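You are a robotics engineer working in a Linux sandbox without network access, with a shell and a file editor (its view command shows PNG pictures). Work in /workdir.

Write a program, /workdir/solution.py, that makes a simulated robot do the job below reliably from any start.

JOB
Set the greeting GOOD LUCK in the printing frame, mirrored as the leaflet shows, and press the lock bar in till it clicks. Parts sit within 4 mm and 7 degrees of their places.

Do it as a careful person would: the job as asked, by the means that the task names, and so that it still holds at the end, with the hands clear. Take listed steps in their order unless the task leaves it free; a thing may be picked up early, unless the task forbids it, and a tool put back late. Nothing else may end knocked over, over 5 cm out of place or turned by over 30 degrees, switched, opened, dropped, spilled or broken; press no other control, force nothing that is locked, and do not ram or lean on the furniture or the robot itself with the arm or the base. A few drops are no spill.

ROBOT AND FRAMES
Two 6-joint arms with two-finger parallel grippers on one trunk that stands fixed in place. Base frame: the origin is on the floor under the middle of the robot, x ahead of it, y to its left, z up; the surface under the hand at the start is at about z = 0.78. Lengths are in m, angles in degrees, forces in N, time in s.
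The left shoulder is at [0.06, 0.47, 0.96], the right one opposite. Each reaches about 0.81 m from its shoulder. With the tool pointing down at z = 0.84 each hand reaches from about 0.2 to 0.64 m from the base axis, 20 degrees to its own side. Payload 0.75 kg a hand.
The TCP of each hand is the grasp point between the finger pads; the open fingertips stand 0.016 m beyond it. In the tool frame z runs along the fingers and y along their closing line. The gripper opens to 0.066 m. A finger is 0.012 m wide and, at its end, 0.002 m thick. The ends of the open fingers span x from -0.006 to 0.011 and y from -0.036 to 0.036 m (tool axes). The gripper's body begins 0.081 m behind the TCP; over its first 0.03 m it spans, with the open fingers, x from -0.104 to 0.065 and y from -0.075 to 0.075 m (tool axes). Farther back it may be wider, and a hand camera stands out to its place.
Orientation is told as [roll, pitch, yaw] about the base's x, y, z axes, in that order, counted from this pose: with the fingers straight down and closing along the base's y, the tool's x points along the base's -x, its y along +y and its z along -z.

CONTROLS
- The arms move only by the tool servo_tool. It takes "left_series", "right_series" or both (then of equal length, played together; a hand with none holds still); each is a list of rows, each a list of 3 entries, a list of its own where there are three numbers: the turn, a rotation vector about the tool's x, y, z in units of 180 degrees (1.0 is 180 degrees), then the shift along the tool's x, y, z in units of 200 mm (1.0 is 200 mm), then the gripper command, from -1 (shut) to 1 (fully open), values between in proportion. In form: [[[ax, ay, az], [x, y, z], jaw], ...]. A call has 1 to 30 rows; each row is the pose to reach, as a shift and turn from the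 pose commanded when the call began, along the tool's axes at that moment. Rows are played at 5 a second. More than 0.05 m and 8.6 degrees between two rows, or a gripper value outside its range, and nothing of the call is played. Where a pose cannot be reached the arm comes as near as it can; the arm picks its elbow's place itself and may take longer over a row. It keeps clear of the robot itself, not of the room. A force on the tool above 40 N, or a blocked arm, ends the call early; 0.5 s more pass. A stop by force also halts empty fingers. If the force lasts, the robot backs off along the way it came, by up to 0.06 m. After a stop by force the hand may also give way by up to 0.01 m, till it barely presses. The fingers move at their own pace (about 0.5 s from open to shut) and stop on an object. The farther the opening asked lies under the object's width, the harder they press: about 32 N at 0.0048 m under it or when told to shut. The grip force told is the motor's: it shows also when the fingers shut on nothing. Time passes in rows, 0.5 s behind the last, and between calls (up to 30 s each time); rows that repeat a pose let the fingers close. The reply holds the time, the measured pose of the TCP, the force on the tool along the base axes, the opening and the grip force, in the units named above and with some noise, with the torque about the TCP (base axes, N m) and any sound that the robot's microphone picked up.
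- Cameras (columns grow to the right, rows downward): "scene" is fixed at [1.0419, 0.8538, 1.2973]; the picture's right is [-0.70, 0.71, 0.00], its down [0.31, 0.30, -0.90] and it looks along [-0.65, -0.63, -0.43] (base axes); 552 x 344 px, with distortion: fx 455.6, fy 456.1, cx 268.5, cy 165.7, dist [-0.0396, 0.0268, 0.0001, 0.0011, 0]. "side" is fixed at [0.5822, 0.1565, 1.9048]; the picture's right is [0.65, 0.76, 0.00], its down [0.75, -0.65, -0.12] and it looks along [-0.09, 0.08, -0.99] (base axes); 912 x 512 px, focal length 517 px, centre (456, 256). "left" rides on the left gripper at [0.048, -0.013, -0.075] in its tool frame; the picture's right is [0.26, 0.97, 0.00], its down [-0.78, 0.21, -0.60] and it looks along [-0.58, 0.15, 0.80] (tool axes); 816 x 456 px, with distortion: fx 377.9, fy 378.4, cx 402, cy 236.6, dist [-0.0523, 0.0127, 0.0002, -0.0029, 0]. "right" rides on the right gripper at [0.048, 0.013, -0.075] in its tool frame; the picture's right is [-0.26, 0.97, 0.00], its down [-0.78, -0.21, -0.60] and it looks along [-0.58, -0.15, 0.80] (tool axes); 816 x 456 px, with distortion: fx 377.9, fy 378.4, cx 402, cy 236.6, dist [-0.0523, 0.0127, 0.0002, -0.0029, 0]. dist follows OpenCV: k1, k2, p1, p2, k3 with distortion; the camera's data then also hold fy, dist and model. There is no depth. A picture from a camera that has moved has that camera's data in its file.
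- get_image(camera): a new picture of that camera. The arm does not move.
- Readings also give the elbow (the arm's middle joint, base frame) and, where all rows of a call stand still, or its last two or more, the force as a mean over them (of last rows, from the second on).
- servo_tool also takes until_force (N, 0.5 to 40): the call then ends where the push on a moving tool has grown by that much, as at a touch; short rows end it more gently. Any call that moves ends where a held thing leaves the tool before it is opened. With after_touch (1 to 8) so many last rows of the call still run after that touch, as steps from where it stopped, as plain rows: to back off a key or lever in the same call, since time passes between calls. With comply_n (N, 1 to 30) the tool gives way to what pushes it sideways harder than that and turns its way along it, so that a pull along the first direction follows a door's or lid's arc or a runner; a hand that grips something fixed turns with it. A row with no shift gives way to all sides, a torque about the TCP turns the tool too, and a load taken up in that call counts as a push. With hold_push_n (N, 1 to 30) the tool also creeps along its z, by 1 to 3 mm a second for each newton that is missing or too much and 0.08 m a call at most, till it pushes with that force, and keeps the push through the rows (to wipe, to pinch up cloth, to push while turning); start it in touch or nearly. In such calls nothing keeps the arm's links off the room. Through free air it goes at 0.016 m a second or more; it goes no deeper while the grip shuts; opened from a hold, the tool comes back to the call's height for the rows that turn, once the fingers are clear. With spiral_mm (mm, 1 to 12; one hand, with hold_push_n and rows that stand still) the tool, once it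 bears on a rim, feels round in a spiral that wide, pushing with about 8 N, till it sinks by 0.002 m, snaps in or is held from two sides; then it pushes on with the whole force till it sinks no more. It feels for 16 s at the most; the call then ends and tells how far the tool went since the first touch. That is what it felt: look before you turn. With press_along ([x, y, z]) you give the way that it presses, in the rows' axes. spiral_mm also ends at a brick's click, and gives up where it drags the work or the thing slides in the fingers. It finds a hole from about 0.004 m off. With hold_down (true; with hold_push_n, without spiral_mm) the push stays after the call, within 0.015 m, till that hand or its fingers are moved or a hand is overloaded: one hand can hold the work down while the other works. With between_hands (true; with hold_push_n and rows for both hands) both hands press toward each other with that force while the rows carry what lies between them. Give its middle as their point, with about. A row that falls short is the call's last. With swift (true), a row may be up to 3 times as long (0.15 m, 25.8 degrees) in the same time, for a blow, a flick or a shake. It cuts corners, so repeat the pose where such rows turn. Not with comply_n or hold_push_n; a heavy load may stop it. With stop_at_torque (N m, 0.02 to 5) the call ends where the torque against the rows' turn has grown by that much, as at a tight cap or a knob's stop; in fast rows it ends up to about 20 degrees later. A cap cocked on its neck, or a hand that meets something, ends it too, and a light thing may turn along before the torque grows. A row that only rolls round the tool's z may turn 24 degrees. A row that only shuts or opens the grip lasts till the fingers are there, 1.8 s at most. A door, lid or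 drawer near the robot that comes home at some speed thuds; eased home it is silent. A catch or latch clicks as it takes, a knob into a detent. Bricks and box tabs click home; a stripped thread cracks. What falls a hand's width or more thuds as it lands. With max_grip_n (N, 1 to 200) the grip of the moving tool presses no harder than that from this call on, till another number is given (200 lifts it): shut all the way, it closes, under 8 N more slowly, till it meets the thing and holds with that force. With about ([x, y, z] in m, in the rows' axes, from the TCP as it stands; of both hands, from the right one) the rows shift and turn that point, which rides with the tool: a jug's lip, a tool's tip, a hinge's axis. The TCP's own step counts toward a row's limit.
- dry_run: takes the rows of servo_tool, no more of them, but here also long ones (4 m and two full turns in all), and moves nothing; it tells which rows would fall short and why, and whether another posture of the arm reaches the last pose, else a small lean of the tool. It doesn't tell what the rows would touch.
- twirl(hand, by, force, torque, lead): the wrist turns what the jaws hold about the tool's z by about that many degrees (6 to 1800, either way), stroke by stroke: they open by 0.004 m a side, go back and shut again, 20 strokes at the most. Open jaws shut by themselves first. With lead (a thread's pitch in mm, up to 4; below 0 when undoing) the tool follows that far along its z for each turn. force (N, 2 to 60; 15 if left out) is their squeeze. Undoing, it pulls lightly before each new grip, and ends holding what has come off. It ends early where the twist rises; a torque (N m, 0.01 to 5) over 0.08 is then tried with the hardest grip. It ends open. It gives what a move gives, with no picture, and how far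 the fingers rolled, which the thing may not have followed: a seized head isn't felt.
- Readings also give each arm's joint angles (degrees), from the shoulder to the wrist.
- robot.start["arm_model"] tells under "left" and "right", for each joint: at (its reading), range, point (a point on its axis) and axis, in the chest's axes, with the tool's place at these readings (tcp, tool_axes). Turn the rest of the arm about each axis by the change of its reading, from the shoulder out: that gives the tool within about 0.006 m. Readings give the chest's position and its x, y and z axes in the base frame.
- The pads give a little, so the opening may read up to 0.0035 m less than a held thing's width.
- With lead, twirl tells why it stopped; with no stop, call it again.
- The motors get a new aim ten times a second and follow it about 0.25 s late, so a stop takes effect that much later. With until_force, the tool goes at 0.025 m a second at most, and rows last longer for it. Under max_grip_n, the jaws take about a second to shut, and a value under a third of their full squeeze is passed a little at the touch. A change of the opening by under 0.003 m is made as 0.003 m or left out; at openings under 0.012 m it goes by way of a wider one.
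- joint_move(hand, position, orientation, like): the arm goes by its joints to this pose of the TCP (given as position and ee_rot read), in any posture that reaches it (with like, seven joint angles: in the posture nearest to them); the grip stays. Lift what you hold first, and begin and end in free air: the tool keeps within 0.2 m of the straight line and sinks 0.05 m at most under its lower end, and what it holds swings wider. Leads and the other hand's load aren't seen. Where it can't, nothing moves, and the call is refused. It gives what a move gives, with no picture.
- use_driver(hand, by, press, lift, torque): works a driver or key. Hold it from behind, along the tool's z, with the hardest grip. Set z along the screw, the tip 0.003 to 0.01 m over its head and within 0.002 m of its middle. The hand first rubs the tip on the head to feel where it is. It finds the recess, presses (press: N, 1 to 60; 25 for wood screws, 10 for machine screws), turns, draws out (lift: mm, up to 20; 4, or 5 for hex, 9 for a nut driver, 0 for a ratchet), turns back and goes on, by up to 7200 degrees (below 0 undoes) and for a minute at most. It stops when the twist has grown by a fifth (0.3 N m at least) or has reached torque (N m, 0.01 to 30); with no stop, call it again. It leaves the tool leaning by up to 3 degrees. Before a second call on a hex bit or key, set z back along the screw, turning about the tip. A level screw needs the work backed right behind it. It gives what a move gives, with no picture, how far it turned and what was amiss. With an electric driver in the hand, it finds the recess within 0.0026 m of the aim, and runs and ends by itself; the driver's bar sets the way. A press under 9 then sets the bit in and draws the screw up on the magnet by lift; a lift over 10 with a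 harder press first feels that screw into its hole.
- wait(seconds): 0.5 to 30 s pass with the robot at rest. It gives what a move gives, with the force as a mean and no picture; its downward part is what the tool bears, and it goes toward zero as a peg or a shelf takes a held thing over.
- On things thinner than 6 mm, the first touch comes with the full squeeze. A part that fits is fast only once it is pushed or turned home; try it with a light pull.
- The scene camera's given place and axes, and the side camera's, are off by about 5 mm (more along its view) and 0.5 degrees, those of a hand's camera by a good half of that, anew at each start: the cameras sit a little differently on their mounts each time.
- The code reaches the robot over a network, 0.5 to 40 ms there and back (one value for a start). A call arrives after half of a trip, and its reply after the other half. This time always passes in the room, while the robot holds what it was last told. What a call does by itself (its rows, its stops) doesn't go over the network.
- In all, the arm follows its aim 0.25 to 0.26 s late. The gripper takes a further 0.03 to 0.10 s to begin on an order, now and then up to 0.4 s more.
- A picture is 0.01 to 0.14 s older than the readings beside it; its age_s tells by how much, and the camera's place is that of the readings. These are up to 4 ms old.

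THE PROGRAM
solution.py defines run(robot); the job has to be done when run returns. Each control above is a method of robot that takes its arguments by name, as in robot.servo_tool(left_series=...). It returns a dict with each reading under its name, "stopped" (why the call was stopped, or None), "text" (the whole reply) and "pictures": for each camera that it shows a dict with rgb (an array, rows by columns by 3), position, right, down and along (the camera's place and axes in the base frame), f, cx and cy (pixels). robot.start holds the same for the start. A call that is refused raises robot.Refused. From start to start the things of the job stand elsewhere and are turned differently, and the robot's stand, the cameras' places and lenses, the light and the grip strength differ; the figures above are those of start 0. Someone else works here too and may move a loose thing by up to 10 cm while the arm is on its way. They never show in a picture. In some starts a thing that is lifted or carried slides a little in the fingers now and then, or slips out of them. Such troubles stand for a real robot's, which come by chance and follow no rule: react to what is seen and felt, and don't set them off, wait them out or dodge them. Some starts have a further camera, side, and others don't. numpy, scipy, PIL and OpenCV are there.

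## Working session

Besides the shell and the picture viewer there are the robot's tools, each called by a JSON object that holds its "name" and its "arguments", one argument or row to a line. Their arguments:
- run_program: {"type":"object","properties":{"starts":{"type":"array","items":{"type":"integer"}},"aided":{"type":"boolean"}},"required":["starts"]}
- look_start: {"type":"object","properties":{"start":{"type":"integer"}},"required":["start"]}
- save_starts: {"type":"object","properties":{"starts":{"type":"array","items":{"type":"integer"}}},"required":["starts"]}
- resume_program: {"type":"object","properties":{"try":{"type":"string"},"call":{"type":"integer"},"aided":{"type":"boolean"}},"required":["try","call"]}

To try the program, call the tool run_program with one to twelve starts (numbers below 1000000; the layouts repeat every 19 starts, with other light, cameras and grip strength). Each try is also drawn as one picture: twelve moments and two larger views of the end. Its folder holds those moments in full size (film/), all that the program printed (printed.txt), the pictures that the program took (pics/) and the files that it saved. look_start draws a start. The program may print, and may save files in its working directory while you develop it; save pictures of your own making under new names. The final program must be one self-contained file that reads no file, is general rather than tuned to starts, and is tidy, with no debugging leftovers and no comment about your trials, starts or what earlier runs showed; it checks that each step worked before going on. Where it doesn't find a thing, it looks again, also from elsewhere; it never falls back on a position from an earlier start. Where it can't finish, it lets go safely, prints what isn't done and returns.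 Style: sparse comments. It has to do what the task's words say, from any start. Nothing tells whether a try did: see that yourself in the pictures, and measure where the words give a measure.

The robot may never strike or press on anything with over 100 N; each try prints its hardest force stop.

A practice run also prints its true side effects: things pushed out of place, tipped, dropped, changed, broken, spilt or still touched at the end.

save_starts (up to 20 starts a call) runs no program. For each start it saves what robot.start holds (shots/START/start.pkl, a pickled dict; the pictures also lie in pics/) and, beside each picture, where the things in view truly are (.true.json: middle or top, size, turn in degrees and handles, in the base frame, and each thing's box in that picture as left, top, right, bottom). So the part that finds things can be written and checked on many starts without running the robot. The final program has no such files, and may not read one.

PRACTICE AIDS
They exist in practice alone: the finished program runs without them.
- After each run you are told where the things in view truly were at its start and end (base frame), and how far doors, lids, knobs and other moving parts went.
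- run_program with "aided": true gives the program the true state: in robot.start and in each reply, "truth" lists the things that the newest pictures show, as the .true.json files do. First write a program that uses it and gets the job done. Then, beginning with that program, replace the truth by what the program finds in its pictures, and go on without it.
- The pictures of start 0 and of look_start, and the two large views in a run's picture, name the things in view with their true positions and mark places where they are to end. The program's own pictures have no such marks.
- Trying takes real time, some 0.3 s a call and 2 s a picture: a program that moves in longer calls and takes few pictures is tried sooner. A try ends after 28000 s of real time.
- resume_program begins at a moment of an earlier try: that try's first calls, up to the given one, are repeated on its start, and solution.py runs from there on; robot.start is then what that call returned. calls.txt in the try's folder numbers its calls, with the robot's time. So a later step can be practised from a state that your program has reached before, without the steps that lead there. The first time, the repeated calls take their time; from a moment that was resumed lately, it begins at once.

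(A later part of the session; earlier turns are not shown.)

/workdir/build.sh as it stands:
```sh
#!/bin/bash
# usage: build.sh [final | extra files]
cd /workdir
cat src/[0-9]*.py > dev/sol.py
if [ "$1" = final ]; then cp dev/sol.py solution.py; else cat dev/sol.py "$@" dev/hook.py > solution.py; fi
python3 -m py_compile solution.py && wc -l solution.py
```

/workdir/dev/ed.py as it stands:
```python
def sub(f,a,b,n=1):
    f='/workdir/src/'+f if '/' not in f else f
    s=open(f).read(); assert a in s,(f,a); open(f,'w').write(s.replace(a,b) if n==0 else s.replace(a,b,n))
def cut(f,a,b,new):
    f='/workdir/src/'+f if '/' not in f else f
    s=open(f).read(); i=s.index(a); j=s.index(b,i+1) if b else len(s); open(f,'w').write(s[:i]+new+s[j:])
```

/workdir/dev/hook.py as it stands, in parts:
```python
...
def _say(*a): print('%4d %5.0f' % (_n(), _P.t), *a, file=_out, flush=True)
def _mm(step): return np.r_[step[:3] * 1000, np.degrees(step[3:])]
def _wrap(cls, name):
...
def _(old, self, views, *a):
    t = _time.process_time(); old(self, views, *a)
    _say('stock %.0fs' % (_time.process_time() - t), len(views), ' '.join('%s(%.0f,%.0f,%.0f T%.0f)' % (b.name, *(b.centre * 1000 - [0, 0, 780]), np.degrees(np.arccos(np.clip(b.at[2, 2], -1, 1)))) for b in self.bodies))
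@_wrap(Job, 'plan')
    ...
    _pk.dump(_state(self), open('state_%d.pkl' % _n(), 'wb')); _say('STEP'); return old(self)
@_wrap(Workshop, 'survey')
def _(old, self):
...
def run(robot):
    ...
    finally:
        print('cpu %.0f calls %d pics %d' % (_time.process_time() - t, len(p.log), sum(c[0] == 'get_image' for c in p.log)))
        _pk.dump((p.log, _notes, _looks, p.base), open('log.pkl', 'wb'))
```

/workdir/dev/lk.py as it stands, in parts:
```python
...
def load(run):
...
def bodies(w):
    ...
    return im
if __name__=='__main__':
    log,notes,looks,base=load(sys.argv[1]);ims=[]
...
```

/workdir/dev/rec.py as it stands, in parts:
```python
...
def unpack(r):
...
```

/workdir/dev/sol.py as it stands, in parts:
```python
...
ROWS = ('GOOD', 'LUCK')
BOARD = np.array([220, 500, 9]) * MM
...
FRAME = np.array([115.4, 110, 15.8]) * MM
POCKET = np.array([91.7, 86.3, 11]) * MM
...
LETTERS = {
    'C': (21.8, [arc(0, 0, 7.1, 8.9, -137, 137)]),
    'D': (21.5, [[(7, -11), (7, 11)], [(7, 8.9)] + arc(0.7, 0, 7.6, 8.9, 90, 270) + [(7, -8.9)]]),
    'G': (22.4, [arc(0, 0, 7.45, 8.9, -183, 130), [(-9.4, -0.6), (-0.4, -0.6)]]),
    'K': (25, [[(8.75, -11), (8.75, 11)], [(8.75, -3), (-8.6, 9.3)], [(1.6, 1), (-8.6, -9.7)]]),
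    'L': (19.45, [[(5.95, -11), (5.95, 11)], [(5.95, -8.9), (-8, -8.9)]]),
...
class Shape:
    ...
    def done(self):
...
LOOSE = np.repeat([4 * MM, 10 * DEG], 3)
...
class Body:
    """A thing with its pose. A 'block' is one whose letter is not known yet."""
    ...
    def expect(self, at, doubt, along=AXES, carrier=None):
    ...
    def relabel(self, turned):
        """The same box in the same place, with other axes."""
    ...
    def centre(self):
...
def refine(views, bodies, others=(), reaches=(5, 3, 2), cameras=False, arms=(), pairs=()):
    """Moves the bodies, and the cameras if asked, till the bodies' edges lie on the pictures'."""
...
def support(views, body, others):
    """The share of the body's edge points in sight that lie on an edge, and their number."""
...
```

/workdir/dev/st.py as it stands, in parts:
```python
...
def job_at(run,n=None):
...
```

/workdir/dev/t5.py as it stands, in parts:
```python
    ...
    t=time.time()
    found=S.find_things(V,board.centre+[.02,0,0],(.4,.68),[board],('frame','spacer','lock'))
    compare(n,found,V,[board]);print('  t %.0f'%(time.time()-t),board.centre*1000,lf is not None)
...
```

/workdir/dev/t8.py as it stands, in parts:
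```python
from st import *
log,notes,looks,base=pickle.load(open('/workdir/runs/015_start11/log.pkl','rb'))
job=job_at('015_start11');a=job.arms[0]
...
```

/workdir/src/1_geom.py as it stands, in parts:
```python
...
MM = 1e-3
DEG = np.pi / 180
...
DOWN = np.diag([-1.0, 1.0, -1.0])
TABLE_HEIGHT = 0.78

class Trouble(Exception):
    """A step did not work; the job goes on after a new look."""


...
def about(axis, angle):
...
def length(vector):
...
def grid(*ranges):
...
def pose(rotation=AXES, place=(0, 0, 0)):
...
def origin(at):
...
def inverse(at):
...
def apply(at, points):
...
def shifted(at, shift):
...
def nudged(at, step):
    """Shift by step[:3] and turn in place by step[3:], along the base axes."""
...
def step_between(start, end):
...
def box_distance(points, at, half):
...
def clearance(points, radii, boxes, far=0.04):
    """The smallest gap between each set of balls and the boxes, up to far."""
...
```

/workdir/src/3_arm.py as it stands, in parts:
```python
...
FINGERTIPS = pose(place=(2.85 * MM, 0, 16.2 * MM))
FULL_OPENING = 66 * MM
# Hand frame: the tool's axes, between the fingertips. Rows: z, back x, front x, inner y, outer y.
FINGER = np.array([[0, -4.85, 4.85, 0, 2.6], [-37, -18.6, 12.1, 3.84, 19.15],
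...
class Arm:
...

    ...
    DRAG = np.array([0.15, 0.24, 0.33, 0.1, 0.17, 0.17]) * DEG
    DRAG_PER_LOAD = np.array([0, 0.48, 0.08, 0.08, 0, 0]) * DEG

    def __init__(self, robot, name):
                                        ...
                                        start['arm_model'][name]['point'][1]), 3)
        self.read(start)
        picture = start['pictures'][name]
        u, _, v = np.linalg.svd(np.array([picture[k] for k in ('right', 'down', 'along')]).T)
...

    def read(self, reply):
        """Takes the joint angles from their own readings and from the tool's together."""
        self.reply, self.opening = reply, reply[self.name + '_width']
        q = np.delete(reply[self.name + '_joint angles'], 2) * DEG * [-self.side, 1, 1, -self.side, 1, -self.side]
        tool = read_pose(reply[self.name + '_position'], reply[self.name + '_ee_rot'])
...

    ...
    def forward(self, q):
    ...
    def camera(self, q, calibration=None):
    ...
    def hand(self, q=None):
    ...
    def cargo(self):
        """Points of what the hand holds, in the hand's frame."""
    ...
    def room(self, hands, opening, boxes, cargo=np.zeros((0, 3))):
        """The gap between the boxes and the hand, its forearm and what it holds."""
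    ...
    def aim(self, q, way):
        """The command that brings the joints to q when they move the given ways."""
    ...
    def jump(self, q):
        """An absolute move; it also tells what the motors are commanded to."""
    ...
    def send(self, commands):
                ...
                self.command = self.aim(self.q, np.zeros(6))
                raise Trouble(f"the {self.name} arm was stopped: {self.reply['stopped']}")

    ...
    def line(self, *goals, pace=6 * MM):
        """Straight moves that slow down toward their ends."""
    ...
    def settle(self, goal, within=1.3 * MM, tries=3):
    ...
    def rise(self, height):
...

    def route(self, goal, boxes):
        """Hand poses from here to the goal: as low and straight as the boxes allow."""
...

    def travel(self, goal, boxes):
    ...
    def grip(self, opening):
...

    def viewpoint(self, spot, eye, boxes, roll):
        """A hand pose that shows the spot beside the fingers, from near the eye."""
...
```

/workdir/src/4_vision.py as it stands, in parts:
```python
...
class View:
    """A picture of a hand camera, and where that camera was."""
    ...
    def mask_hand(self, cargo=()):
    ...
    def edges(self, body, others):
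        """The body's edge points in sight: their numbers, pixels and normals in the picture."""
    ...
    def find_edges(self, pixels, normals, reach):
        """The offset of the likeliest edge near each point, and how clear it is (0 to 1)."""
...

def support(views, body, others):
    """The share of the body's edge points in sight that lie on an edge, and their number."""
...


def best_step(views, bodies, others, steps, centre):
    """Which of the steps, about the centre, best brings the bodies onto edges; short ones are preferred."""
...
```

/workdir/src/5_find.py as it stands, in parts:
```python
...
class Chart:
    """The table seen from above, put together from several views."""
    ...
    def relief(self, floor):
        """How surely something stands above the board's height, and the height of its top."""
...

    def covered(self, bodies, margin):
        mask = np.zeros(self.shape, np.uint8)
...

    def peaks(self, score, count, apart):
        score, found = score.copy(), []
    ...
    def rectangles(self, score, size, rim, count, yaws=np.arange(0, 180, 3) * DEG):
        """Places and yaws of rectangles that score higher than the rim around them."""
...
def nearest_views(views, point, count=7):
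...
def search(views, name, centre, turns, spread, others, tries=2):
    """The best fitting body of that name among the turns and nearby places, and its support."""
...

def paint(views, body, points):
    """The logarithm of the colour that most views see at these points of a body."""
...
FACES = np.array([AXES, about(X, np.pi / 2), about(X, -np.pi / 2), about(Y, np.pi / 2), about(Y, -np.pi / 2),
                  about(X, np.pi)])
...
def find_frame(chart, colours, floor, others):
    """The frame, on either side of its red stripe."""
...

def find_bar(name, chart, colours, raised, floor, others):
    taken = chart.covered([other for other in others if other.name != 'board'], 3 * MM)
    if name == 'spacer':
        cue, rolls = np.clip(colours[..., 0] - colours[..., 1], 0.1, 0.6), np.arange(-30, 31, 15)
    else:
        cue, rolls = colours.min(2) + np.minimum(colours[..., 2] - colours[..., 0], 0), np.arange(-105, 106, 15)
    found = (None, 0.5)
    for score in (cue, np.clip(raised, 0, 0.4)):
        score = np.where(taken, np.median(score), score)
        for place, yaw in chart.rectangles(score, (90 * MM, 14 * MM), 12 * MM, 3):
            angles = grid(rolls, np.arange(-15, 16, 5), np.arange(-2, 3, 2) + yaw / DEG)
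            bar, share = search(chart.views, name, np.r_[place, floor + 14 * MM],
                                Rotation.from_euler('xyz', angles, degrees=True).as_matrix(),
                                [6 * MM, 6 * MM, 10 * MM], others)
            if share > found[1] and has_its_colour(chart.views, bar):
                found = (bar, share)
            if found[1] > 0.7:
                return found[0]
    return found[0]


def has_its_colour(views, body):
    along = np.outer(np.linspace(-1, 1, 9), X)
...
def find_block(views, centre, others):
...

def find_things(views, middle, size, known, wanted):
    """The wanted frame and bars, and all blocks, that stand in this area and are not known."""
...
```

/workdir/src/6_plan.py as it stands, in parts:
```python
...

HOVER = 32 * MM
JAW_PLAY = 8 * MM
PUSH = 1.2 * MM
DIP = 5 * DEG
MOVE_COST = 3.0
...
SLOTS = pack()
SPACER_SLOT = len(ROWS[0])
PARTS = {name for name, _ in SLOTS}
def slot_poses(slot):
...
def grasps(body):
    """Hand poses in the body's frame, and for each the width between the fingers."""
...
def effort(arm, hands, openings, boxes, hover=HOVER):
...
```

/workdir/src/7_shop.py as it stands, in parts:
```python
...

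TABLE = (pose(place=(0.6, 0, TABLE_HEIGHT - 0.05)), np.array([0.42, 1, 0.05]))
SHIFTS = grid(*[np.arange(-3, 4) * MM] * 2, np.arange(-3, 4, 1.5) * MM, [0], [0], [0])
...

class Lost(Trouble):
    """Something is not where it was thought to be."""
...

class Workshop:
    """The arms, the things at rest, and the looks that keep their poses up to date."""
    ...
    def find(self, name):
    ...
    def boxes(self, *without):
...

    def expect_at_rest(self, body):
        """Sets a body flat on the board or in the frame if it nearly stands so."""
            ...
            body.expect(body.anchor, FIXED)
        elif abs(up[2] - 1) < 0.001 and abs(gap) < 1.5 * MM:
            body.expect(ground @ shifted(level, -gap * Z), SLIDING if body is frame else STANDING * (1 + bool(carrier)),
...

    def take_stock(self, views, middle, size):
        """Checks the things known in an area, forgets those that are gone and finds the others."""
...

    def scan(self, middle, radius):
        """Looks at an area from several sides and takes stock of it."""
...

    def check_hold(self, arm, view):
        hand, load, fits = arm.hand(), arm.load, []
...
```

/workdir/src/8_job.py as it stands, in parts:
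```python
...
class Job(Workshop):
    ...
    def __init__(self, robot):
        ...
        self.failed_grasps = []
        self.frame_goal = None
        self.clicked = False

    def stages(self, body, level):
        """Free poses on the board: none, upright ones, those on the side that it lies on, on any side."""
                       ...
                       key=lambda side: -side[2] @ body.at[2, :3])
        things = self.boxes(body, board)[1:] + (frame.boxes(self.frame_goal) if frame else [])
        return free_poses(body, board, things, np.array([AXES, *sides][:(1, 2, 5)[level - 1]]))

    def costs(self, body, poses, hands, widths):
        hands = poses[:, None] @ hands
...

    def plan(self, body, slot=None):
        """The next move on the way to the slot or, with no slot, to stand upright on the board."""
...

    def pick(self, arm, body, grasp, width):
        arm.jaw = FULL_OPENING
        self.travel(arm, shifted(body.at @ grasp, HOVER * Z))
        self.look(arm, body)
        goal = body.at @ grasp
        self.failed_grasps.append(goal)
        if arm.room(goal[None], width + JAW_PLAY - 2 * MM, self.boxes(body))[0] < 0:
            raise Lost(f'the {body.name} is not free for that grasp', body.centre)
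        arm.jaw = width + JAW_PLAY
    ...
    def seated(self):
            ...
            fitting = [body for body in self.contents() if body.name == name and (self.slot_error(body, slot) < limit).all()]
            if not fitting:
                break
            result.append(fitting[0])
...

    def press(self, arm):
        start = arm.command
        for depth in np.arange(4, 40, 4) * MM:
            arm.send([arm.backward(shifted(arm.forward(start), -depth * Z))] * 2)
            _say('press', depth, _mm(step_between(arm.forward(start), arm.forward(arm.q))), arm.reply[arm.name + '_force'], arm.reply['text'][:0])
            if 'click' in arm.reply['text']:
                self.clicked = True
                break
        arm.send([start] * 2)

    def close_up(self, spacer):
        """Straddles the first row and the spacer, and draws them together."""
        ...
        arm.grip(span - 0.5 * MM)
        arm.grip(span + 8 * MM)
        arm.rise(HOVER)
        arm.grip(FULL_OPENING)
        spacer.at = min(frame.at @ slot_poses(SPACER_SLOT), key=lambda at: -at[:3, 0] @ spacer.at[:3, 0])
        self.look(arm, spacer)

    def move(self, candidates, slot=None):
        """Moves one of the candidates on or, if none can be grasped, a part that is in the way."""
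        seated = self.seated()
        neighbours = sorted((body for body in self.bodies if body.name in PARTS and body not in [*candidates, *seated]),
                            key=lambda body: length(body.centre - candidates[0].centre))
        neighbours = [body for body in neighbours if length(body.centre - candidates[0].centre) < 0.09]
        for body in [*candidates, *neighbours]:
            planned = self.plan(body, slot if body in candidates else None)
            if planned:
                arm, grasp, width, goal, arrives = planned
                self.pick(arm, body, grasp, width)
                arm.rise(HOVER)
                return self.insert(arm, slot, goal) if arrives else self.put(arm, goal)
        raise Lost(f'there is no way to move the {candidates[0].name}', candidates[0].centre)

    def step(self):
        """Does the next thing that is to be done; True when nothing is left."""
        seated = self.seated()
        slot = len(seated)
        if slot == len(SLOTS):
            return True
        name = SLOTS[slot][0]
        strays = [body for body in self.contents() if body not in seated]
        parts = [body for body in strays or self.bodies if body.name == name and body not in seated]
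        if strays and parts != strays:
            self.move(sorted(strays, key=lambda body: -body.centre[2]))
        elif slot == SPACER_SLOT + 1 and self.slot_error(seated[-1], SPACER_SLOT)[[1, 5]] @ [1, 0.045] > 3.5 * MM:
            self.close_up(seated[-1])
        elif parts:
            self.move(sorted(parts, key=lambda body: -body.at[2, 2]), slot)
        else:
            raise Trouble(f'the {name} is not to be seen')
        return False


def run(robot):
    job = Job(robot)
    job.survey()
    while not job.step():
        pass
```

View /workdir/pics/m.png

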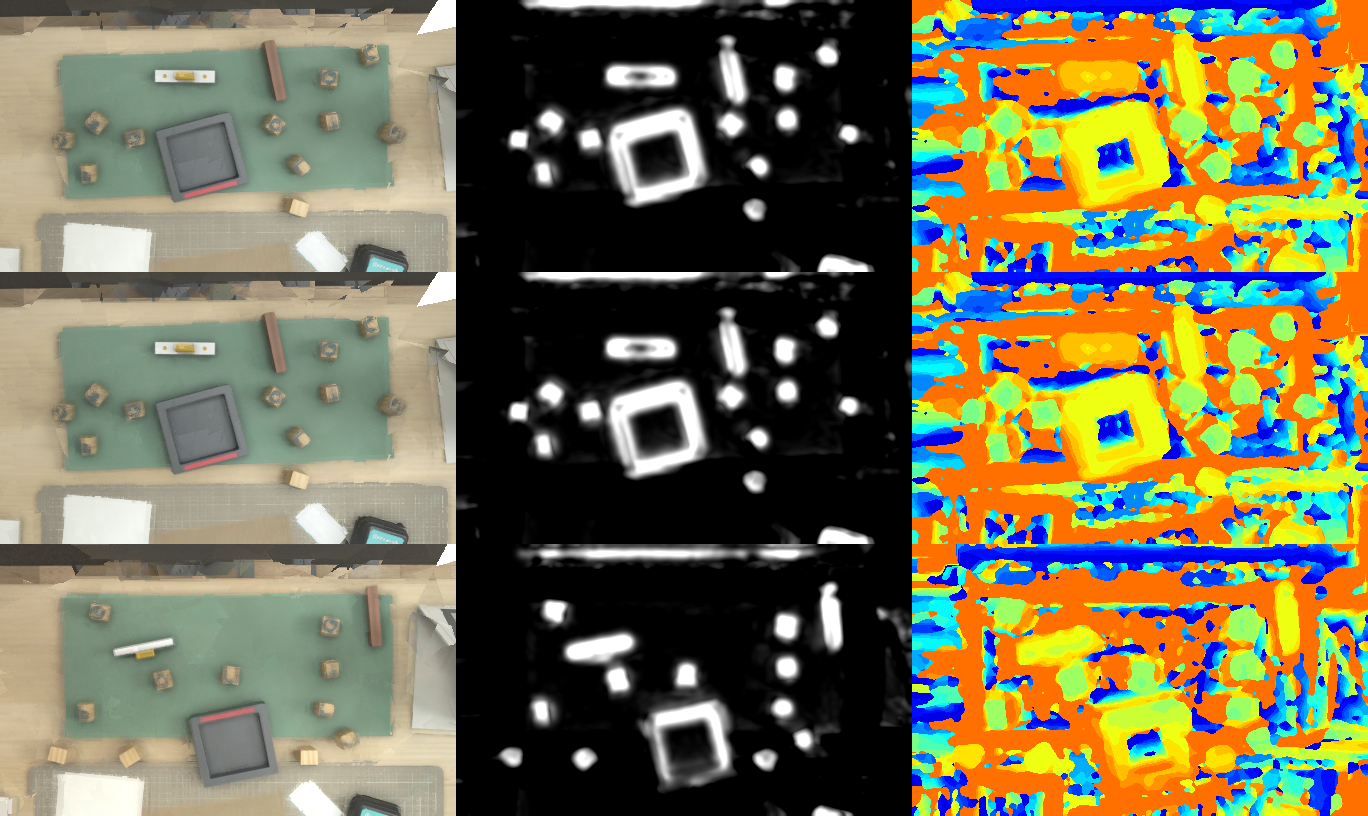

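```bash
cd /workdir/dev && export OMP_NUM_THREADS=1 && python3 - <<'E'
from ed import *
cut('5_find.py','    def covered','    def peaks','''    def covered(self, boxes, margin):
        mask = np.zeros(self.shape, np.uint8)
        for at, half in boxes:
            corners = (apply(at, grid(*[(-1, 1)] * 3) * (half + margin))[:, :2] - self.corner) / self.cell
            cv2.fillConvexPoly(mask, cv2.convexHull(np.round(corners[:, ::-1]).astype(np.int32)), 1)
        return mask > 0

''')
cut('5_find.py','def find_bar','def has_its_colour','''def find_bar(name, chart, colours, raised, floor, others):
    if name == 'spacer':
        cue, rolls = np.clip(colours[..., 0] - colours[..., 1], 0.1, 0.6), np.arange(-30, 31, 15)
    else:
        cue, rolls = colours.min(2) + np.minimum(colours[..., 2] - colours[..., 0], 0), np.arange(-105, 106, 15)
    cue = np.where(cv2.dilate(raised, np.ones((7, 7))) > 0.1, cue, np.median(cue))
    found = (None, 0.5)
    for score in (cue, np.clip(raised, 0, 0.4)):
        for place, yaw in chart.rectangles(score, (90 * MM, 14 * MM), 12 * MM, 3):
            angles = grid(rolls, np.arange(-15, 16, 5), np.arange(-2, 3, 2) + yaw / DEG)
            bar, share = search(chart.views, name, np.r_[place, floor + 16 * MM],
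                                Rotation.from_euler('xyz', angles, degrees=True).as_matrix(),
                                [8 * MM, 8 * MM, 12 * MM], others)
            if share > found[1] and has_its_colour(chart.views, bar):
                found = (bar, share)
            if found[1] > 0.7:
                return found[0]
    return found[0]


''')
cut('5_find.py','def find_things',None,'''def find_things(views, middle, size, bodies, wanted, leaflet):
    """Adds to the bodies the wanted frame and bars, and all blocks, that stand in this area."""
    floor = bodies[0].centre[2] - BOARD[2] / 2
    chart = Chart(views, middle, size, 1.5 * MM)
    raised, tops = chart.relief(floor)
    colours = chart.colours(floor + 22 * MM)
    raised *= (chart.places[..., 0] > TABLE_EDGE + 20 * MM) & ~chart.covered([leaflet], 0)

    def unexplained():
        parts = [box for body in bodies[1:] for box in body.boxes()[body.name == 'frame':]]
        return raised * ~chart.covered(parts, 4 * MM)

    for name in wanted:
        body = (find_frame(chart, colours, floor, bodies) if name == 'frame'
                else find_bar(name, chart, colours, unexplained(), floor, bodies))
        bodies += [body] if body else []
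    wooden = cv2.dilate(cv2.blur(colours[..., 0] - colours[..., 2], (9, 9)), np.ones((5, 5))) > 0.1
    for cell in chart.peaks(unexplained() * wooden, 30, 18 * MM):
        if unexplained()[cell] > 0.05:
            block = find_block(views, np.r_[chart.places[cell], tops[cell] - 12 * MM], bodies)
            if block and block.centre[2] > floor + 7 * MM and all(
                    box_distance(block.centre, *box) > 6 * MM for body in bodies for box in body.boxes()):
                bodies.append(block)
''')
sub('1_geom.py',"TABLE_HEIGHT = 0.78","TABLE_HEIGHT, TABLE_EDGE = 0.78, 0.18")
sub('7_shop.py',"TABLE = (pose(place=(0.6, 0, TABLE_HEIGHT - 0.05)), np.array([0.42, 1, 0.05]))","TABLE = (pose(place=(TABLE_EDGE + 0.4, 0, TABLE_HEIGHT - 0.05)), np.array([0.4, 1, 0.05]))")
sub('./t5.py',"    found=S.find_things(V,board.centre+[.02,0,0],(.4,.68),[board],('frame','spacer','lock'))","    w=S.Workshop.__new__(S.Workshop);w.bodies=[board];w.arms=list(arms.values());w.note_leaflet(V);board.expect(board.at,S.FIXED);w.take_stock(V,board.centre+[.02,0,0],(.4,.68));found=w.bodies[1:]")
E
python3 - <<'E'
from ed import *
cut('7_shop.py','    def take_stock','    def scan','''    def fits(self, views, body):
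        """Refines a body's pose, as standing flat if that does about as well; tells how well it fits."""
        near, results = nearest_views(views, body.centre), []
        body.expect(body.at, LOOSE)
        for bonus in (0, 0.05):
            refine(near, [body], self.bodies, (5, 3, 2))
            share, count = support(near, body, self.bodies)
            results.append((share + bonus if count > 30 else 1 + bonus, body.at))
            self.expect_at_rest(body, 3)
        share, body.at = max(results, key=lambda result: result[0])
        return share

    def take_stock(self, views, middle, size):
        """Checks the things known in an area, forgets those that are gone and finds the others."""
        inside = [body for body in self.bodies[1:] if (np.abs(body.centre - middle)[:2] < np.array(size) / 2).all()]
        for body in inside:
            before = body.at
            if body.name == 'block' or (self.fits(views, body) < 0.65 or length(body.centre - origin(before)) > 6 * MM):
                self.bodies.remove(body)
        known = self.bodies + [arm.load for arm in self.arms if arm.load]
        wanted = [name for name in ('frame', 'spacer', 'lock') if all(body.name != name for body in known)]
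        find_things(views, middle, size, self.bodies, wanted, self.leaflet)
        for body in [body for body in self.bodies if body not in known]:
            self.fits(views, body)
            twins = [other for other in known if other.name == body.name != 'block' and other in self.bodies]
            if len(twins) >= max(1, ''.join(ROWS).count(body.name)):
                self.bodies.remove(min(twins, key=lambda twin: length(twin.centre - body.centre)))

''')
sub('7_shop.py','def expect_at_rest(self, body):','def expect_at_rest(self, body, lenience=1):')
sub('7_shop.py','elif abs(up[2] - 1) < 0.001 and abs(gap) < 1.5 * MM:','elif abs(up[2] - 1) < 0.001 * lenience ** 2 and abs(gap) < 1.5 * MM * lenience:')
E
cd .. && ./build.sh && cd dev && (python3 t5.py 0 1 2 3 4 5 > o1.txt 2>&1 &  python3 t5.py 6 8 9 10 11 12 > o2.txt 2>&1; wait); grep -v '^    ' o1.txt o2.txt -h | grep -v Warn | cut -c1-420
```

```text
1881 solution.py
Still running in the background as job /tmp/bash_jobs.1000/9baab943e7e2 (pid 4206).
```

```bash
cat /tmp/bash_jobs.1000/9baab943e7e2/stdout
```

```text
1881 solution.py
0 frame91 G86 O93 O95 ?D(T90 fit2 [24.8 21.1 21.1] s0.90) L93 U93 C90 K95 spacer91 lock84 T90 Q94 P89
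  t 58 [343.26   5.49 784.55] True
1 frame96 G87 O94 O96 ?D(T90 fit10 [22.3 21.9 22.2] s0.69) ?L(T90 fit3 [24.8 22.6 20.9] s0.95) U93 C90 K94 spacer95 lock79 Q95 T93 P97
  t 71 [399.84   0.54 784.37] True
2 frame96 ?G(T90 fit2 [21.3 22.  23.7] s0.87) O95 O93 D96 L95 U91 C89 K98 spacer96 lock86 Q95 T95 P92
  t 79 [444.09  35.97 784.4 ] True
3 frame92 G90 O92 O94 D94 ?L(T90 fit0 [25.  20.9 21.3] s0.86) ?U(T90 fit1 [21.1 25.  23.4] s0.89) C91 K87 spacer94 lock81 Q94 P90 T91 EXTRA block [0.66 0.25 0.79]
  t 72 [450.85  30.01 784.42] True
4 frame98 G92 O95 O95 D90 L95 U90 C96 K93 spacer95 WRONG lock->lock tilt 80/90 dyaw 0 T91 Q94 P90
  t 71 [350.37  91.95 784.42] True
5 frame98 ?G(T90 fit1 [21.6 22.1 23.2] s0.83) O96 O97 D92 L94 U89 ?C(T90 fit2 [21.7 21.1 24.8] s0.86) K95 spacer96 lock88 Q95 T93 P94
  t 74 [445.76 -48.39 784.47] True
6 frame92 ?G(T90 fit2 [22.8 24.2 21.5] s0.80) O86 O93 D94 L88 U92 C96 K93 spacer90 MISSING lock Q95 T92 P93 EXTRA lock [ 0.31 -0.2   0.8 ]
  t 72 [392.54  55.4  784.35] True
8 frame95 G93 WRONG O->O tilt 16/23 dyaw 11 O95 D96 L97 U92 C97 K90 spacer89 lock83 Q96 T93 P96
  t 64 [ 392.41 -102.13  784.53] True
9 frame98 G93 O94 O90 D95 L93 ?U(T86 fit4 [25.1 20.9 23.4] s0.89) C92 K93 spacer96 lock92 T94 Q94 P93
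  t 87 [357.32  92.16 784.5 ] False
10 frame92 G91 ?O(T90 fit1 [24.9 21.2 23. ] s0.88) O96 ?D(T90 fit2 [21.1 25.1 21.6] s0.88) L94 U95 C92 ?K(T90 fit3 [22.7 24.9 20.6] s0.77) spacer97 lock74 T94 Q95 P93
  t 82 [342.31  50.16 784.49] True
11 frame96 G91 O90 O93 D90 L93 U85 C92 K90 spacer96 WRONG lock->lock tilt 89/85 dyaw -0 P89 Q94 T95
  t 69 [347.34  89.52 784.63] True
12 frame95 G95 O96 O96 D95 L91 U89 C93 K89 spacer94 lock85 Q96 P91 T93
  t 70 [395.27  52.78 784.41] True
```

```bash
cd /workdir/dev && export OMP_NUM_THREADS=1 && python3 - <<'E'
from ed import *
sub('3_arm.py',"""    DRAG_PER_LOAD =""","""    GIVE_PER_TORQUE = np.array([0.18, 0.18, 0.22, 0.45, 0.45, 0.45]) * DEG
    DRAG_PER_LOAD =""")
sub('3_arm.py',"""        self.read(start)
""","""        self.heard_click = False
        self.read(start)
""")
sub('3_arm.py',"""        q = np.delete(reply""","""        self.heard_click |= any(sound in str(reply.get('heard')) for sound in ('snap', 'click'))
        q = np.delete(reply""")
sub('3_arm.py',"""    def route(self""","""    def push(self, q, force):
        \"\"\"Bears with about that force on what the hand touches at q.\"\"\"
        torques = (origin(self.forward(q + 1e-5 * np.eye(6))) - origin(self.forward(q))) / 1e-5 @ force
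        self.send([self.aim(q, np.tanh(torques)) + self.GIVE_PER_TORQUE * torques] * 2)

    def route(self""")
sub('3_arm.py',"""    def viewpoint(self""","""    def release(self, play):
        self.grip(min(self.opening + play + 1.5 * MM, FULL_OPENING))
        self.rise(HOVER)
        self.grip(FULL_OPENING)

    def viewpoint(self""")
sub('3_arm.py',"FULL_OPENING = 66 * MM\n","FULL_OPENING, JAW_PLAY, HOVER = 66 * MM, 8 * MM, 32 * MM\n")
sub('6_plan.py',"HOVER = 32 * MM\nJAW_PLAY = 8 * MM\n","")
sub('5_find.py',"""def paint(views""","""def polish(views, body, others):
    \"\"\"Refines a poorly fitting body from nearby poses too, and keeps the best fit.\"\"\"
    best = (support(views, body, others)[0], body.at, body.stretch)
    for step in np.tile(np.vstack([np.eye(6), -np.eye(6)])[::-1], (2, 1)) * np.repeat([3 * MM, 10 * DEG], 3):
        if best[0] < 0.85:
            body.expect(best[1] @ nudged(np.eye(4), step), LOOSE)
            refine(views, [body], others, (4, 3, 2))
            best = max(best, (support(views, body, others)[0], body.at, body.stretch), key=lambda fit: fit[0])
    share, body.at, body.stretch = best
    return share


def paint(views""")
cut('7_shop.py','    def fits','    def check_hold','''    def track(self, views, bodies, solids, sought=None):
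        """Fits the cameras to the bodies and these to the pictures; gives those that don't show."""
        frame = self.find('frame')
        group = [frame, *self.contents()] if frame in bodies else []
        bodies = list(dict.fromkeys(group + bodies))
        for body in bodies:
            self.expect_at_rest(body)
        for view in views:
            view.at = shifted(view.at, -best_step([view], bodies, solids, SHIFTS, 0 * Z)[:3])
        if group:
            frame.at = nudged(frame.at, best_step(views, group, solids, SLIDES, frame.centre))
            for body in group[1:]:
                body.at = body.expected
        if sought not in (None, frame):
            sought.doubt = LOOSE
            sought.at = nudged(sought.at, best_step(views, [sought], solids, MOVES, sought.centre))
        refine(views, bodies, solids, (5, 3, 2, 2), cameras=True)
        hits = {body: edge_hits(nearest_views(views, body.centre) or views, body, solids) for body in bodies}
        if group and len(hits[frame]) < 60:
            hits[frame] = np.concatenate([hits[body] for body in group])
        missing = [body for body in bodies if hits[body].sum() < max(0.55 * len(hits[body]), 8 * (body is sought))]
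        for body in bodies:
            if body in missing or body.name == 'board':
                body.at = body.expected
        return missing

    def take_stock(self, views, middle, size):
        """Checks the things known in an area, forgets those that are gone and finds the others."""
        board, *inside = [body for body in self.bodies if body.name == 'board'
                          or (np.abs(body.centre - middle)[:2] < np.array(size) / 2).all()]
        gone = self.track(views, [board, *inside], self.bodies) if inside else []
        self.bodies = [body for body in self.bodies if body not in inside or not (body in gone or body.name == 'block')]
        known = self.bodies + [arm.load for arm in self.arms if arm.load]
        wanted = [name for name in ('frame', 'spacer', 'lock') if name not in [body.name for body in known]]
        find_things(views, middle, size, self.bodies, wanted, self.leaflet)
        for body in [body for body in self.bodies if body not in known]:
            near = nearest_views(views, body.centre)
            share, at = polish(near, body, self.bodies), body.at
            self.expect_at_rest(body, 3)
            refine(near, [body], self.bodies, (4, 3, 2))
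            if support(near, body, self.bodies)[0] < share - 0.05:
                body.at = at
            twins = [other for other in self.bodies if other.name == body.name != 'block']
            if len(twins) > max(1, ''.join(ROWS).count(body.name)):
                self.bodies.remove(min(twins, key=lambda twin: np.mean([*edge_hits(views, twin, self.bodies), 0])))

    def scan(self, middle, radius):
        """Looks at an area from several sides and takes stock of it."""
        arm = min(self.arms, key=lambda arm: length(arm.shoulder - middle) - bool(arm.load))
        ways = about(Z, arm.side * (np.arange(5) * 72 - 150) * DEG)[:, :, 0]
        middle = np.r_[middle[:2], TABLE_HEIGHT + 0.02]
        eyes = middle + ways * max(radius / 2, 0.07) + (0.16 + radius * 0.7) * Z
        views = self.tour((arm, middle + way * radius / 3, eye, roll)
                          for way, eye, roll in zip(ways, eyes, (-120, -60, 0, 60, 120)))
        if len(views) > 2:
            self.take_stock(views, middle, (2 * radius, 2 * radius))

    def look(self, arm, sought=None):
        """Corrects the poses of the hand, of the things near it and of what it holds.

        Tells whether the held thing, if any, is seen in the fingers.
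        """
        view, solids = self.photo(arm), list(self.bodies)
        if arm.load:
            arm.load.at = arm.hand() @ arm.held
            solids.append(arm.load)
        near = [body for body in self.bodies if length(body.centre - origin(arm.hand())) < 0.13 + length(body.half)]
        if sought in self.track([view], near, solids, sought):
            raise Trouble(f'the {sought.name} is not where it was', sought.centre)
        arm.drift = view.at @ inverse(arm.camera(view.q))
        if sought:
            self.expect_at_rest(sought)
        return not arm.load or self.check_hold(arm, view)

''')
cut('7_shop.py','class Lost','class Workshop','')
sub('1_geom.py','''    """A step did not work; the job goes on after a new look."""
''','''    """A step did not work; the job goes on after a new look at the place."""

    def __init__(self, message, place=None):
        super().__init__(message)
        self.place = place
''')
cut('4_vision.py','def support','def best_step','''def edge_hits(views, body, others):
    """For each of the body's edge points in sight, whether it lies on an edge (0 to 1)."""
    hits = [[]]
    for view in views:
        seen, pixels, normals = view.edges(body, others)
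        if len(seen):
            offsets, clear = view.find_edges(pixels, normals, 2)
            hits.append(np.minimum(3 * clear, 1) * (np.abs(offsets) < 1))
    return np.concatenate(hits)


def support(views, body, others):
    """The share of the body's edge points in sight that lie on an edge, and their number."""
    hits = edge_hits(views, body, others)
    return hits.sum() / max(len(hits), 1), len(hits)


''')
sub('8_job.py','Lost(','Trouble(',0)
cut('8_job.py','        self.frame_goal = None','    def stages','''        self.searched = []
        self.sweeps = 0
        self.frame_home = self.frame_goal = None

''')
sub('8_job.py',"(frame.boxes(self.frame_goal) if frame else [])","(frame.boxes(self.frame_goal) if frame else [])")
cut('8_job.py','    def costs','    def plan','''    def costs(self, body, poses, hands, widths, ignored=()):
        hands = poses[:, None] @ hands
        costs = np.array([effort(arm, hands, widths + JAW_PLAY, self.boxes(body, *ignored)) for arm in self.arms])
        for failed in self.failed_grasps:
            costs += 2 * ((length(origin(hands) - origin(failed)) < 15 * MM)
                          & (np.abs(hands[..., :3, 1] @ failed[:3, 1]) > 0.9) & (hands[..., :3, 2] @ failed[:3, 2] > 0.95))
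        return costs

    def slot_costs(self, slot, frame_at, hands, widths):
        """Only near-upright grasps, with the camera high and the fingers off the neighbours, fit a slot."""
        lock, pitch = SLOTS[slot][0] == 'lock', np.arccos(np.clip(-hands[:, 2, 2], -1, 1))
        poses = slot_poses(slot)[:, None] @ hands
        fits = ((np.abs(hands[:, 0 if lock else 1, 1]) > 0.99) & (pitch < (16 if lock else 31) * DEG)
                & (hands[:, 2, 0] > -0.2) & (poses[..., 1, 2] > -0.01))
        turn_, grasp = np.nonzero(fits)
        poses = shifted(frame_at[..., None, :, :] @ poses[fits], 5 * MM * Z)
        costs = np.full((2, *frame_at.shape[:-2], *fits.shape), np.inf)
        costs[..., turn_, grasp] = [effort(arm, poses, widths[grasp] + JAW_PLAY, [TABLE, self.leaflet])
                                    + (pitch[grasp] / (30 * DEG)) ** 2 for arm in self.arms]
        return costs

'''.replace('turn_','way'))
cut('8_job.py','    def pick','    def put','''    def grasp(self, arm, body, hold, width):
        """Closes the fingers on a body, and gives its pose in the hand."""
        arm.jaw = FULL_OPENING
        self.travel(arm, shifted(body.at @ hold, HOVER * Z))
        self.look(arm, body)
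        goal = body.at @ hold
        self.failed_grasps.append(goal)
        if arm.room(goal[None], width + JAW_PLAY - 2 * MM, self.boxes(body))[0] < 0:
            raise Trouble(f'the {body.name} is not free for that grasp', body.centre)
        arm.jaw = width + JAW_PLAY
        arm.settle(shifted(goal, 18 * MM * Z), 1.6 * MM)
        arm.settle(goal, tries=2)
        arm.grip(0)
        offset = origin(inverse(arm.hand()) @ goal)
        if not width - 6 * MM < arm.opening < width + 3.5 * MM or length(offset) > 5 * MM:
            raise Trouble(f'the grasp of the {body.name} failed', body.centre)
        self.failed_grasps.pop()
        return shifted(inverse(hold), offset * [1, 0, 1])

    def let_go(self, arm, goal, play=JAW_PLAY):
        body, arm.load = arm.load, None
        body.expect(goal, LOOSE)
        self.bodies.append(body)
        arm.release(play)

''')
cut('8_job.py','    def press','    def close_up','''    def press(self, arm):
        """Bears down on the lock, harder and harder, till it clicks."""
        up, q = self.find('frame').at[:3, 2], arm.q
        for force in range(10, 50, 4):
            arm.push(q, -force * up)
            if arm.heard_click or arm.reply[arm.name + '_force'] @ up > 34.5:
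                break
        arm.push(arm.q, 0 * up)

''')
sub('8_job.py',"""        self.look(arm, body)

    def press""","""        self.look(arm, body)
        if name == 'lock' and not arm.heard_click:
            raise Trouble('the lock has not clicked', frame.centre)

    def press""")
sub('8_job.py',"""        arm.grip(span + 8 * MM)
        arm.rise(HOVER)
        arm.grip(FULL_OPENING)
""","""        arm.release(6 * MM)
""")
sub('8_job.py',"""            if not fitting:
                break""","""            if not fitting or (name == 'lock' and not any(arm.heard_click for arm in self.arms)):
                break""")
cut('8_job.py','    def move',None,'''    def move(self, candidates, slot=None):
        """Moves one of the candidates on or, if none can be grasped, a part that is in the way."""
        seated = self.seated()
        neighbours = sorted((body for body in self.bodies if body.name in PARTS and body not in [*candidates, *seated]),
                            key=lambda body: length(body.centre - candidates[0].centre))
        neighbours = [body for body in neighbours if length(body.centre - candidates[0].centre) < 0.09]
        for body in [*candidates, *neighbours]:
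            if body.name == 'block':
                faces = FACES[np.abs(FACES[:, :, 2] @ body.at[2, :3]) < 0.75]
                body.relabel(np.round(max(faces, key=lambda face: face[:, 2] @ body.at[0, :3])))
            planned = self.plan(body, slot if body in candidates else None)
            if planned:
                arm, hold, width, goal, arrives = planned
                arm.held, arm.load = self.grasp(arm, body, hold, width), body
                self.bodies.remove(body)
                arm.rise(HOVER)
                return self.insert(arm, slot, goal) if arrives else self.put(arm, goal)
        raise Trouble(f'there is no way to move the {candidates[0].name}', candidates[0].centre)

    def frame_costs(self, poses, first_slot):
        """How hard the frame is to fill at these poses; infinite where it would tip or is out of reach."""
        spots = apply(inverse(self.find('board').at) @ poses, np.array([0 * Z, SLOTS[-1][1]]))
        inside = ((BOARD[:2] / 2 - np.abs(spots[..., :2])).min(-1) - [13 * MM, 7 * MM]).min(-1)
        costs = np.where(inside > 0, 6 * np.exp(-np.abs(inside) / (6 * MM)), np.inf)
        for slot in (0, 3, 4, 5, 8, 9):
            some = np.isfinite(costs)
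            if slot >= first_slot and some.any():
                holds = grasps(Body(SLOTS[slot][0], np.eye(4)))
                costs[some] += self.slot_costs(slot, poses[some], *holds).min((0, 2, 3))
        return costs

    def shift_frame(self, first_slot):
        """Draws the frame a little way to where it stands firm and within reach."""
        frame, board, contents = self.find('frame'), self.find('board'), self.contents()
        steps = grid(*[np.arange(-44, 45, 5.5) * MM] * 2, np.arange(-24, 25, 12) * DEG)
        steps = steps[length(steps[:, :2]) < 45 * MM]
        yaw = np.arctan2(self.frame_home[1, 0], self.frame_home[0, 0])
        floor = board.centre[2] + BOARD[2] / 2 + FRAME[2] - POCKET[2]
        poses = pose(about(Z, yaw + steps[:, 2]), np.c_[origin(self.frame_home)[:2] + steps[:, :2], np.full(len(steps), floor)])
        swept = np.hstack([apply(nudged(frame.at, share * step_between(frame.at, poses)), frame.hull) for share in (0.5, 1)])
        others = [body for body in self.bodies if body not in (frame, board, *contents)]
        touched = np.array([clearance(swept, 0, body.boxes()) < 3 * MM for body in others]).reshape(-1, len(poses))
        tolls = np.array([MOVE_COST if body.name in (*PARTS, 'block') else 1000 for body in others]) @ touched
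        costs = self.frame_costs(poses, first_slot) + tolls + 20 * length(steps * [1, 1, 0.06])
        if costs.min() > 1000:
            raise Trouble('there is no good place for the frame', frame.centre)
        goal = self.frame_goal = poses[costs.argmin()]
        if tolls[costs.argmin()]:
            return self.move([body for body, hit in zip(others, touched[:, costs.argmin()]) if hit])
        holds, widths = grasps(frame)
        costs = (self.costs(frame, frame.at[None], holds, widths) + self.costs(frame, goal[None], holds, widths, contents))[:, 0]
        which, best = np.unravel_index(costs.argmin(), costs.shape)
        if np.isinf(costs.min()):
            raise Trouble('the frame cannot be grasped', frame.centre)
        arm, self.frame_goal = self.arms[which], None
        held = self.grasp(arm, frame, holds[best], widths[best])
        arm.line(shifted(goal, 1.5 * MM * Z) @ inverse(held), pace=4 * MM)
        arm.settle(goal @ inverse(held), tries=2)
        for body in (*contents, frame):
            body.at = goal @ inverse(frame.at) @ body.at
        arm.release(JAW_PLAY)
        self.look(arm, frame)

    def search(self, name):
        """Looks for a part among the unread blocks, which it brings into view, or all over the table."""
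        def unread(place, reach):
            return min((body for body in self.bodies if body.name == 'block' and length(body.centre - place) < reach
                        and sum(length(body.centre - spot) < 15 * MM for spot in self.searched) <= self.sweeps),
                       key=lambda body: length((body.centre - place) * [1, 0.4, 1]), default=None)

        board = self.find('board')
        block = unread(board.centre, 1) if name in LETTERS else None
        if block:
            self.scan(block.centre, 40 * MM)
            again = unread(block.centre, 15 * MM)
            self.searched.append(block.centre)
            if again:
                self.move([again])
        elif self.sweeps < 4:
            self.sweeps += 1
            self.take_stock(self.sweep(), board.centre + 0.02 * X, (0.5, 0.8))
        else:
            raise Trouble(f'the {name} is not to be seen')

    def step(self):
        """Does the next thing that is to be done."""
        frame, seated = self.find('frame'), self.seated()
        if frame is None:
            return self.search('frame')
        if self.frame_home is None or length(frame.centre - origin(self.frame_home)) > 0.06:
            self.frame_home = frame.at
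        slot = len(seated)
        name = SLOTS[slot][0]
        strays = [body for body in self.contents() if body not in seated]
        parts = [body for body in strays or self.bodies if body.name == name and body not in seated]
        if strays and parts != strays:
            self.move(sorted(strays, key=lambda body: -body.centre[2]))
            self.scan(frame.centre, 0.07)
        elif np.isinf(self.frame_costs(frame.at[None], slot)[0]):
            self.shift_frame(slot)
        elif slot == SPACER_SLOT + 1 and self.slot_error(seated[-1], SPACER_SLOT)[[1, 5]] @ [1, 0.045] > 3.5 * MM:
            self.close_up(seated[-1])
        elif parts:
            self.move(sorted(parts, key=lambda body: -body.at[2, 2]), slot)
        else:
            self.search(name)

    def free_hand(self):
        """Brings the working hand up into free air, and finds out whether it still holds its load."""
        arm = self.active
        if arm.load and arm.opening < 6 * MM:
            arm.load = None
        if not arm.load and arm.jaw < FULL_OPENING:
            arm.grip(min(max(arm.jaw, arm.opening + 5 * MM), FULL_OPENING))
        arm.rise(np.clip(TABLE_HEIGHT + 0.09 - arm.hand()[2, 3], 0, 0.07))
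        arm.jump(arm.q)

    def set_aside(self, arm):
        body, hold = arm.load, inverse(arm.held)[None]
        body.at = arm.hand() @ arm.held
        poses = self.stages(body, 3)
        costs = self.costs(body, poses, hold, np.array([arm.opening]))[self.arms.index(arm), :, 0]
        if not np.isfinite(costs).any():
            raise Trouble(f'there is no place for the {body.name}')
        self.put(arm, poses[(costs + 3 * length(origin(poses) - body.centre)).argmin()])

    def recover(self, trouble):
        place = getattr(trouble, 'place', None)
        if self.active:
            place = origin(self.active.hand()) if place is None else place
            self.free_hand()
            if self.bodies:
                self.scan(place, 0.12)
            if self.active.load:
                self.set_aside(self.active)

    def work(self):
        trouble, troubles = None, 0
        for _ in range(80):
            try:
                if trouble:
                    self.recover(trouble)
                    trouble = None
                if len(self.bodies) < 2:
                    self.survey()
                if len(self.seated()) == len(SLOTS) or troubles > 14:
                    break
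                self.step()
            except (Trouble, self.robot.Refused) as error:
                print(f'Trouble: {error}')
                trouble, troubles = error, troubles + 1
                if troubles > 17:
                    break

    def finish(self):
        """Puts down what is still held, clears the hands away and tells what is not done."""
        for _ in range(3):
            try:
                if self.active:
                    self.free_hand()
                    if self.active.load:
                        self.set_aside(self.active)
                    self.park(self.active)
                break
            except (Trouble, self.robot.Refused) as error:
                print(f'Trouble: {error}')
        left = [name for name, _ in SLOTS[len(self.seated()):]]
        print(f"Not set in the frame: {', '.join(left)}." if left else 'GOOD LUCK is set and the lock has clicked.')


def run(robot):
    job = Job(robot)
    job.work()
    job.finish()
''')
sub('./hook.py',"@_wrap(Workshop, 'survey')","""@_wrap(Job, 'recover')
def _(old, self, t):
    _say('RECOVER', t); return old(self, t)
@_wrap(Job, 'shift_frame')
def _(old, self, k):
    _say('SHIFT', self.find('frame').centre * 1000); old(self, k); _say('SHIFTED', self.find('frame').centre * 1000, self.frame_goal is not None)
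@_wrap(Arm, 'push')
def _(old, self, q, f):
    old(self, q, f); _say('   push %.0f' % length(f), _mm(step_between(self.forward(q), self.forward(self.q))), self.reply[self.name + '_force'])
@_wrap(Workshop, 'survey')""")
E
cd .. && ./build.sh && cd dev && cat > t9.py <<'E'
# stock on a recorded scan: t9.py run state first last middle-name radius [forget]
from st import *
import lk
from rec import unpack
def scan_views(job,run,first,last):
    log,notes,looks,base=lk.load(run);V=[]
    for k,(n,kw,r) in enumerate(log):
        if first<=k+base<=last and 'refused' not in r:
            if n=='get_image':
                a=job.arms[kw['camera']=='right'];a.drift=np.eye(4);V.append(S.View(a,unpack(r)['pictures'][a.name]));V[-1].mask_hand(a.cargo())
            else:
                for a in job.arms: a.read(r)
    return V
def show(job): print(' '.join('%s(%.0f,%.0f,%.0f T%.0f)' % (b.name, *(b.centre * 1000 - [0, 0, 780]), np.degrees(np.arccos(np.clip(b.at[2, 2], -1, 1)))) for b in job.bodies))
if __name__=='__main__':
  for forget in (0,1,2):
    job=job_at('015_start11',415);V=scan_views(job,'015_start11',392,404);f=job.find('frame');c=f.centre
    if forget: job.bodies=[b for b in job.bodies if b not in job.contents()+[f]*(forget>1)]
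    t=time.time();job.take_stock(V,c,(.14,.14));print(len(V),time.time()-t);show(job);print([(b.name,(job.slot_error(b,k)*[1e3,1e3,1e3,57,57,57]).round(1)) for k,b in enumerate(job.seated())])
E
python3 t9.py
```

```text
2050 solution.py
5 24.40358328819275
board(348,90,5 T0) frame(430,139,14 T0) spacer(423,145,22 T4) lock(267,-164,18 T85) D(386,127,25 T0) O(411,165,25 T0) K(425,104,25 T0) U(449,143,25 T3) P(411,-125,20 T1) T(356,242,20 T0) G(424,184,25 T2) Q(291,244,20 T0) L(460,162,25 T3) O(398,146,25 T2) C(436,125,25 T4) block(510,126,19 T30)
[('G', array([1. , 0.2, 0.7, 1. , 1.7, 0.1])), ('O', array([0.8, 0.3, 0.5, 0. , 0. , 1. ])), ('O', array([1.4, 0.2, 0.6, 0.1, 2.1, 0.1])), ('D', array([1.4, 0.2, 0.5, 0. , 0.1, 0.5])), ('spacer', array([0.3, 1.2, 0.1, 3.5, 0. , 0.5])), ('L', array([0.9, 2.1, 0.6, 0.4, 3.1, 0.3])), ('U', array([0.6, 3.1, 0.5, 0.3, 2.5, 0.1])), ('C', array([0.6, 2.3, 0.6, 0.3, 3.7, 0.3])), ('K', array([0.4, 4.5, 0.4, 0.1, 0. , 0.2]))]
5 17.206493616104126
board(348,90,5 T0) frame(430,139,14 T0) lock(267,-164,18 T85) P(411,-125,20 T1) T(356,242,20 T0) Q(291,244,20 T0) block(510,126,19 T30) spacer(423,145,22 T0) K(425,104,25 T0) O(399,146,25 T0) C(437,125,25 T0) O(411,166,25 T0) U(450,144,25 T0) D(386,127,25 T0) G(424,185,25 T0) L(461,162,25 T0)
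[('G', array([0.6, 0.4, 0.5, 0. , 0.1, 0. ])), ('O', array([0.8, 0.3, 0.5, 0. , 0. , 0.7])), ('O', array([0.9, 0.2, 0.4, 0. , 0.1, 0.3])), ('D', array([1.4, 0.2, 0.5, 0.1, 0.1, 0.5])), ('spacer', array([0.3, 0.8, 0.1, 0.2, 0. , 0.6])), ('L', array([0.2, 2.1, 0.3, 0. , 0. , 0.2])), ('U', array([0.1, 3.2, 0.3, 0. , 0. , 0.1])), ('C', array([0.2, 2.4, 0.3, 0. , 0.1, 0.4])), ('K', array([0.4, 4.5, 0.5, 0.1, 0. , 0.2]))]
5 27.193401336669922
board(348,90,5 T0) lock(267,-164,18 T85) P(411,-125,20 T1) T(356,242,20 T0) Q(291,244,20 T0) block(510,126,19 T30) frame(430,140,14 T0) spacer(423,145,23 T5) K(425,104,25 T0) C(436,125,25 T0) O(398,146,25 T0) U(449,144,25 T0) O(411,166,25 T0) D(386,128,25 T0) G(424,185,25 T0) L(460,162,25 T4)
[('G', array([0.6, 0.4, 0.4, 0. , 0. , 0.2])), ('O', array([0.8, 0.3, 0.3, 0. , 0. , 0.7])), ('O', array([1. , 0.2, 0.4, 0. , 0.1, 1. ])), ('D', array([1.4, 0.1, 0.2, 0.1, 0.1, 0.8])), ('spacer', array([0.4, 1.2, 0.7, 4.5, 0.3, 0.6])), ('L', array([1.1, 2. , 0.4, 1.1, 3.9, 0.8])), ('U', array([0.1, 3.1, 0.3, 0.1, 0.1, 0.1])), ('C', array([0.2, 2.3, 0.7, 0.1, 0.1, 0.3])), ('K', array([0.5, 4.4, 0.2, 0.1, 0.2, 0.2]))]
```

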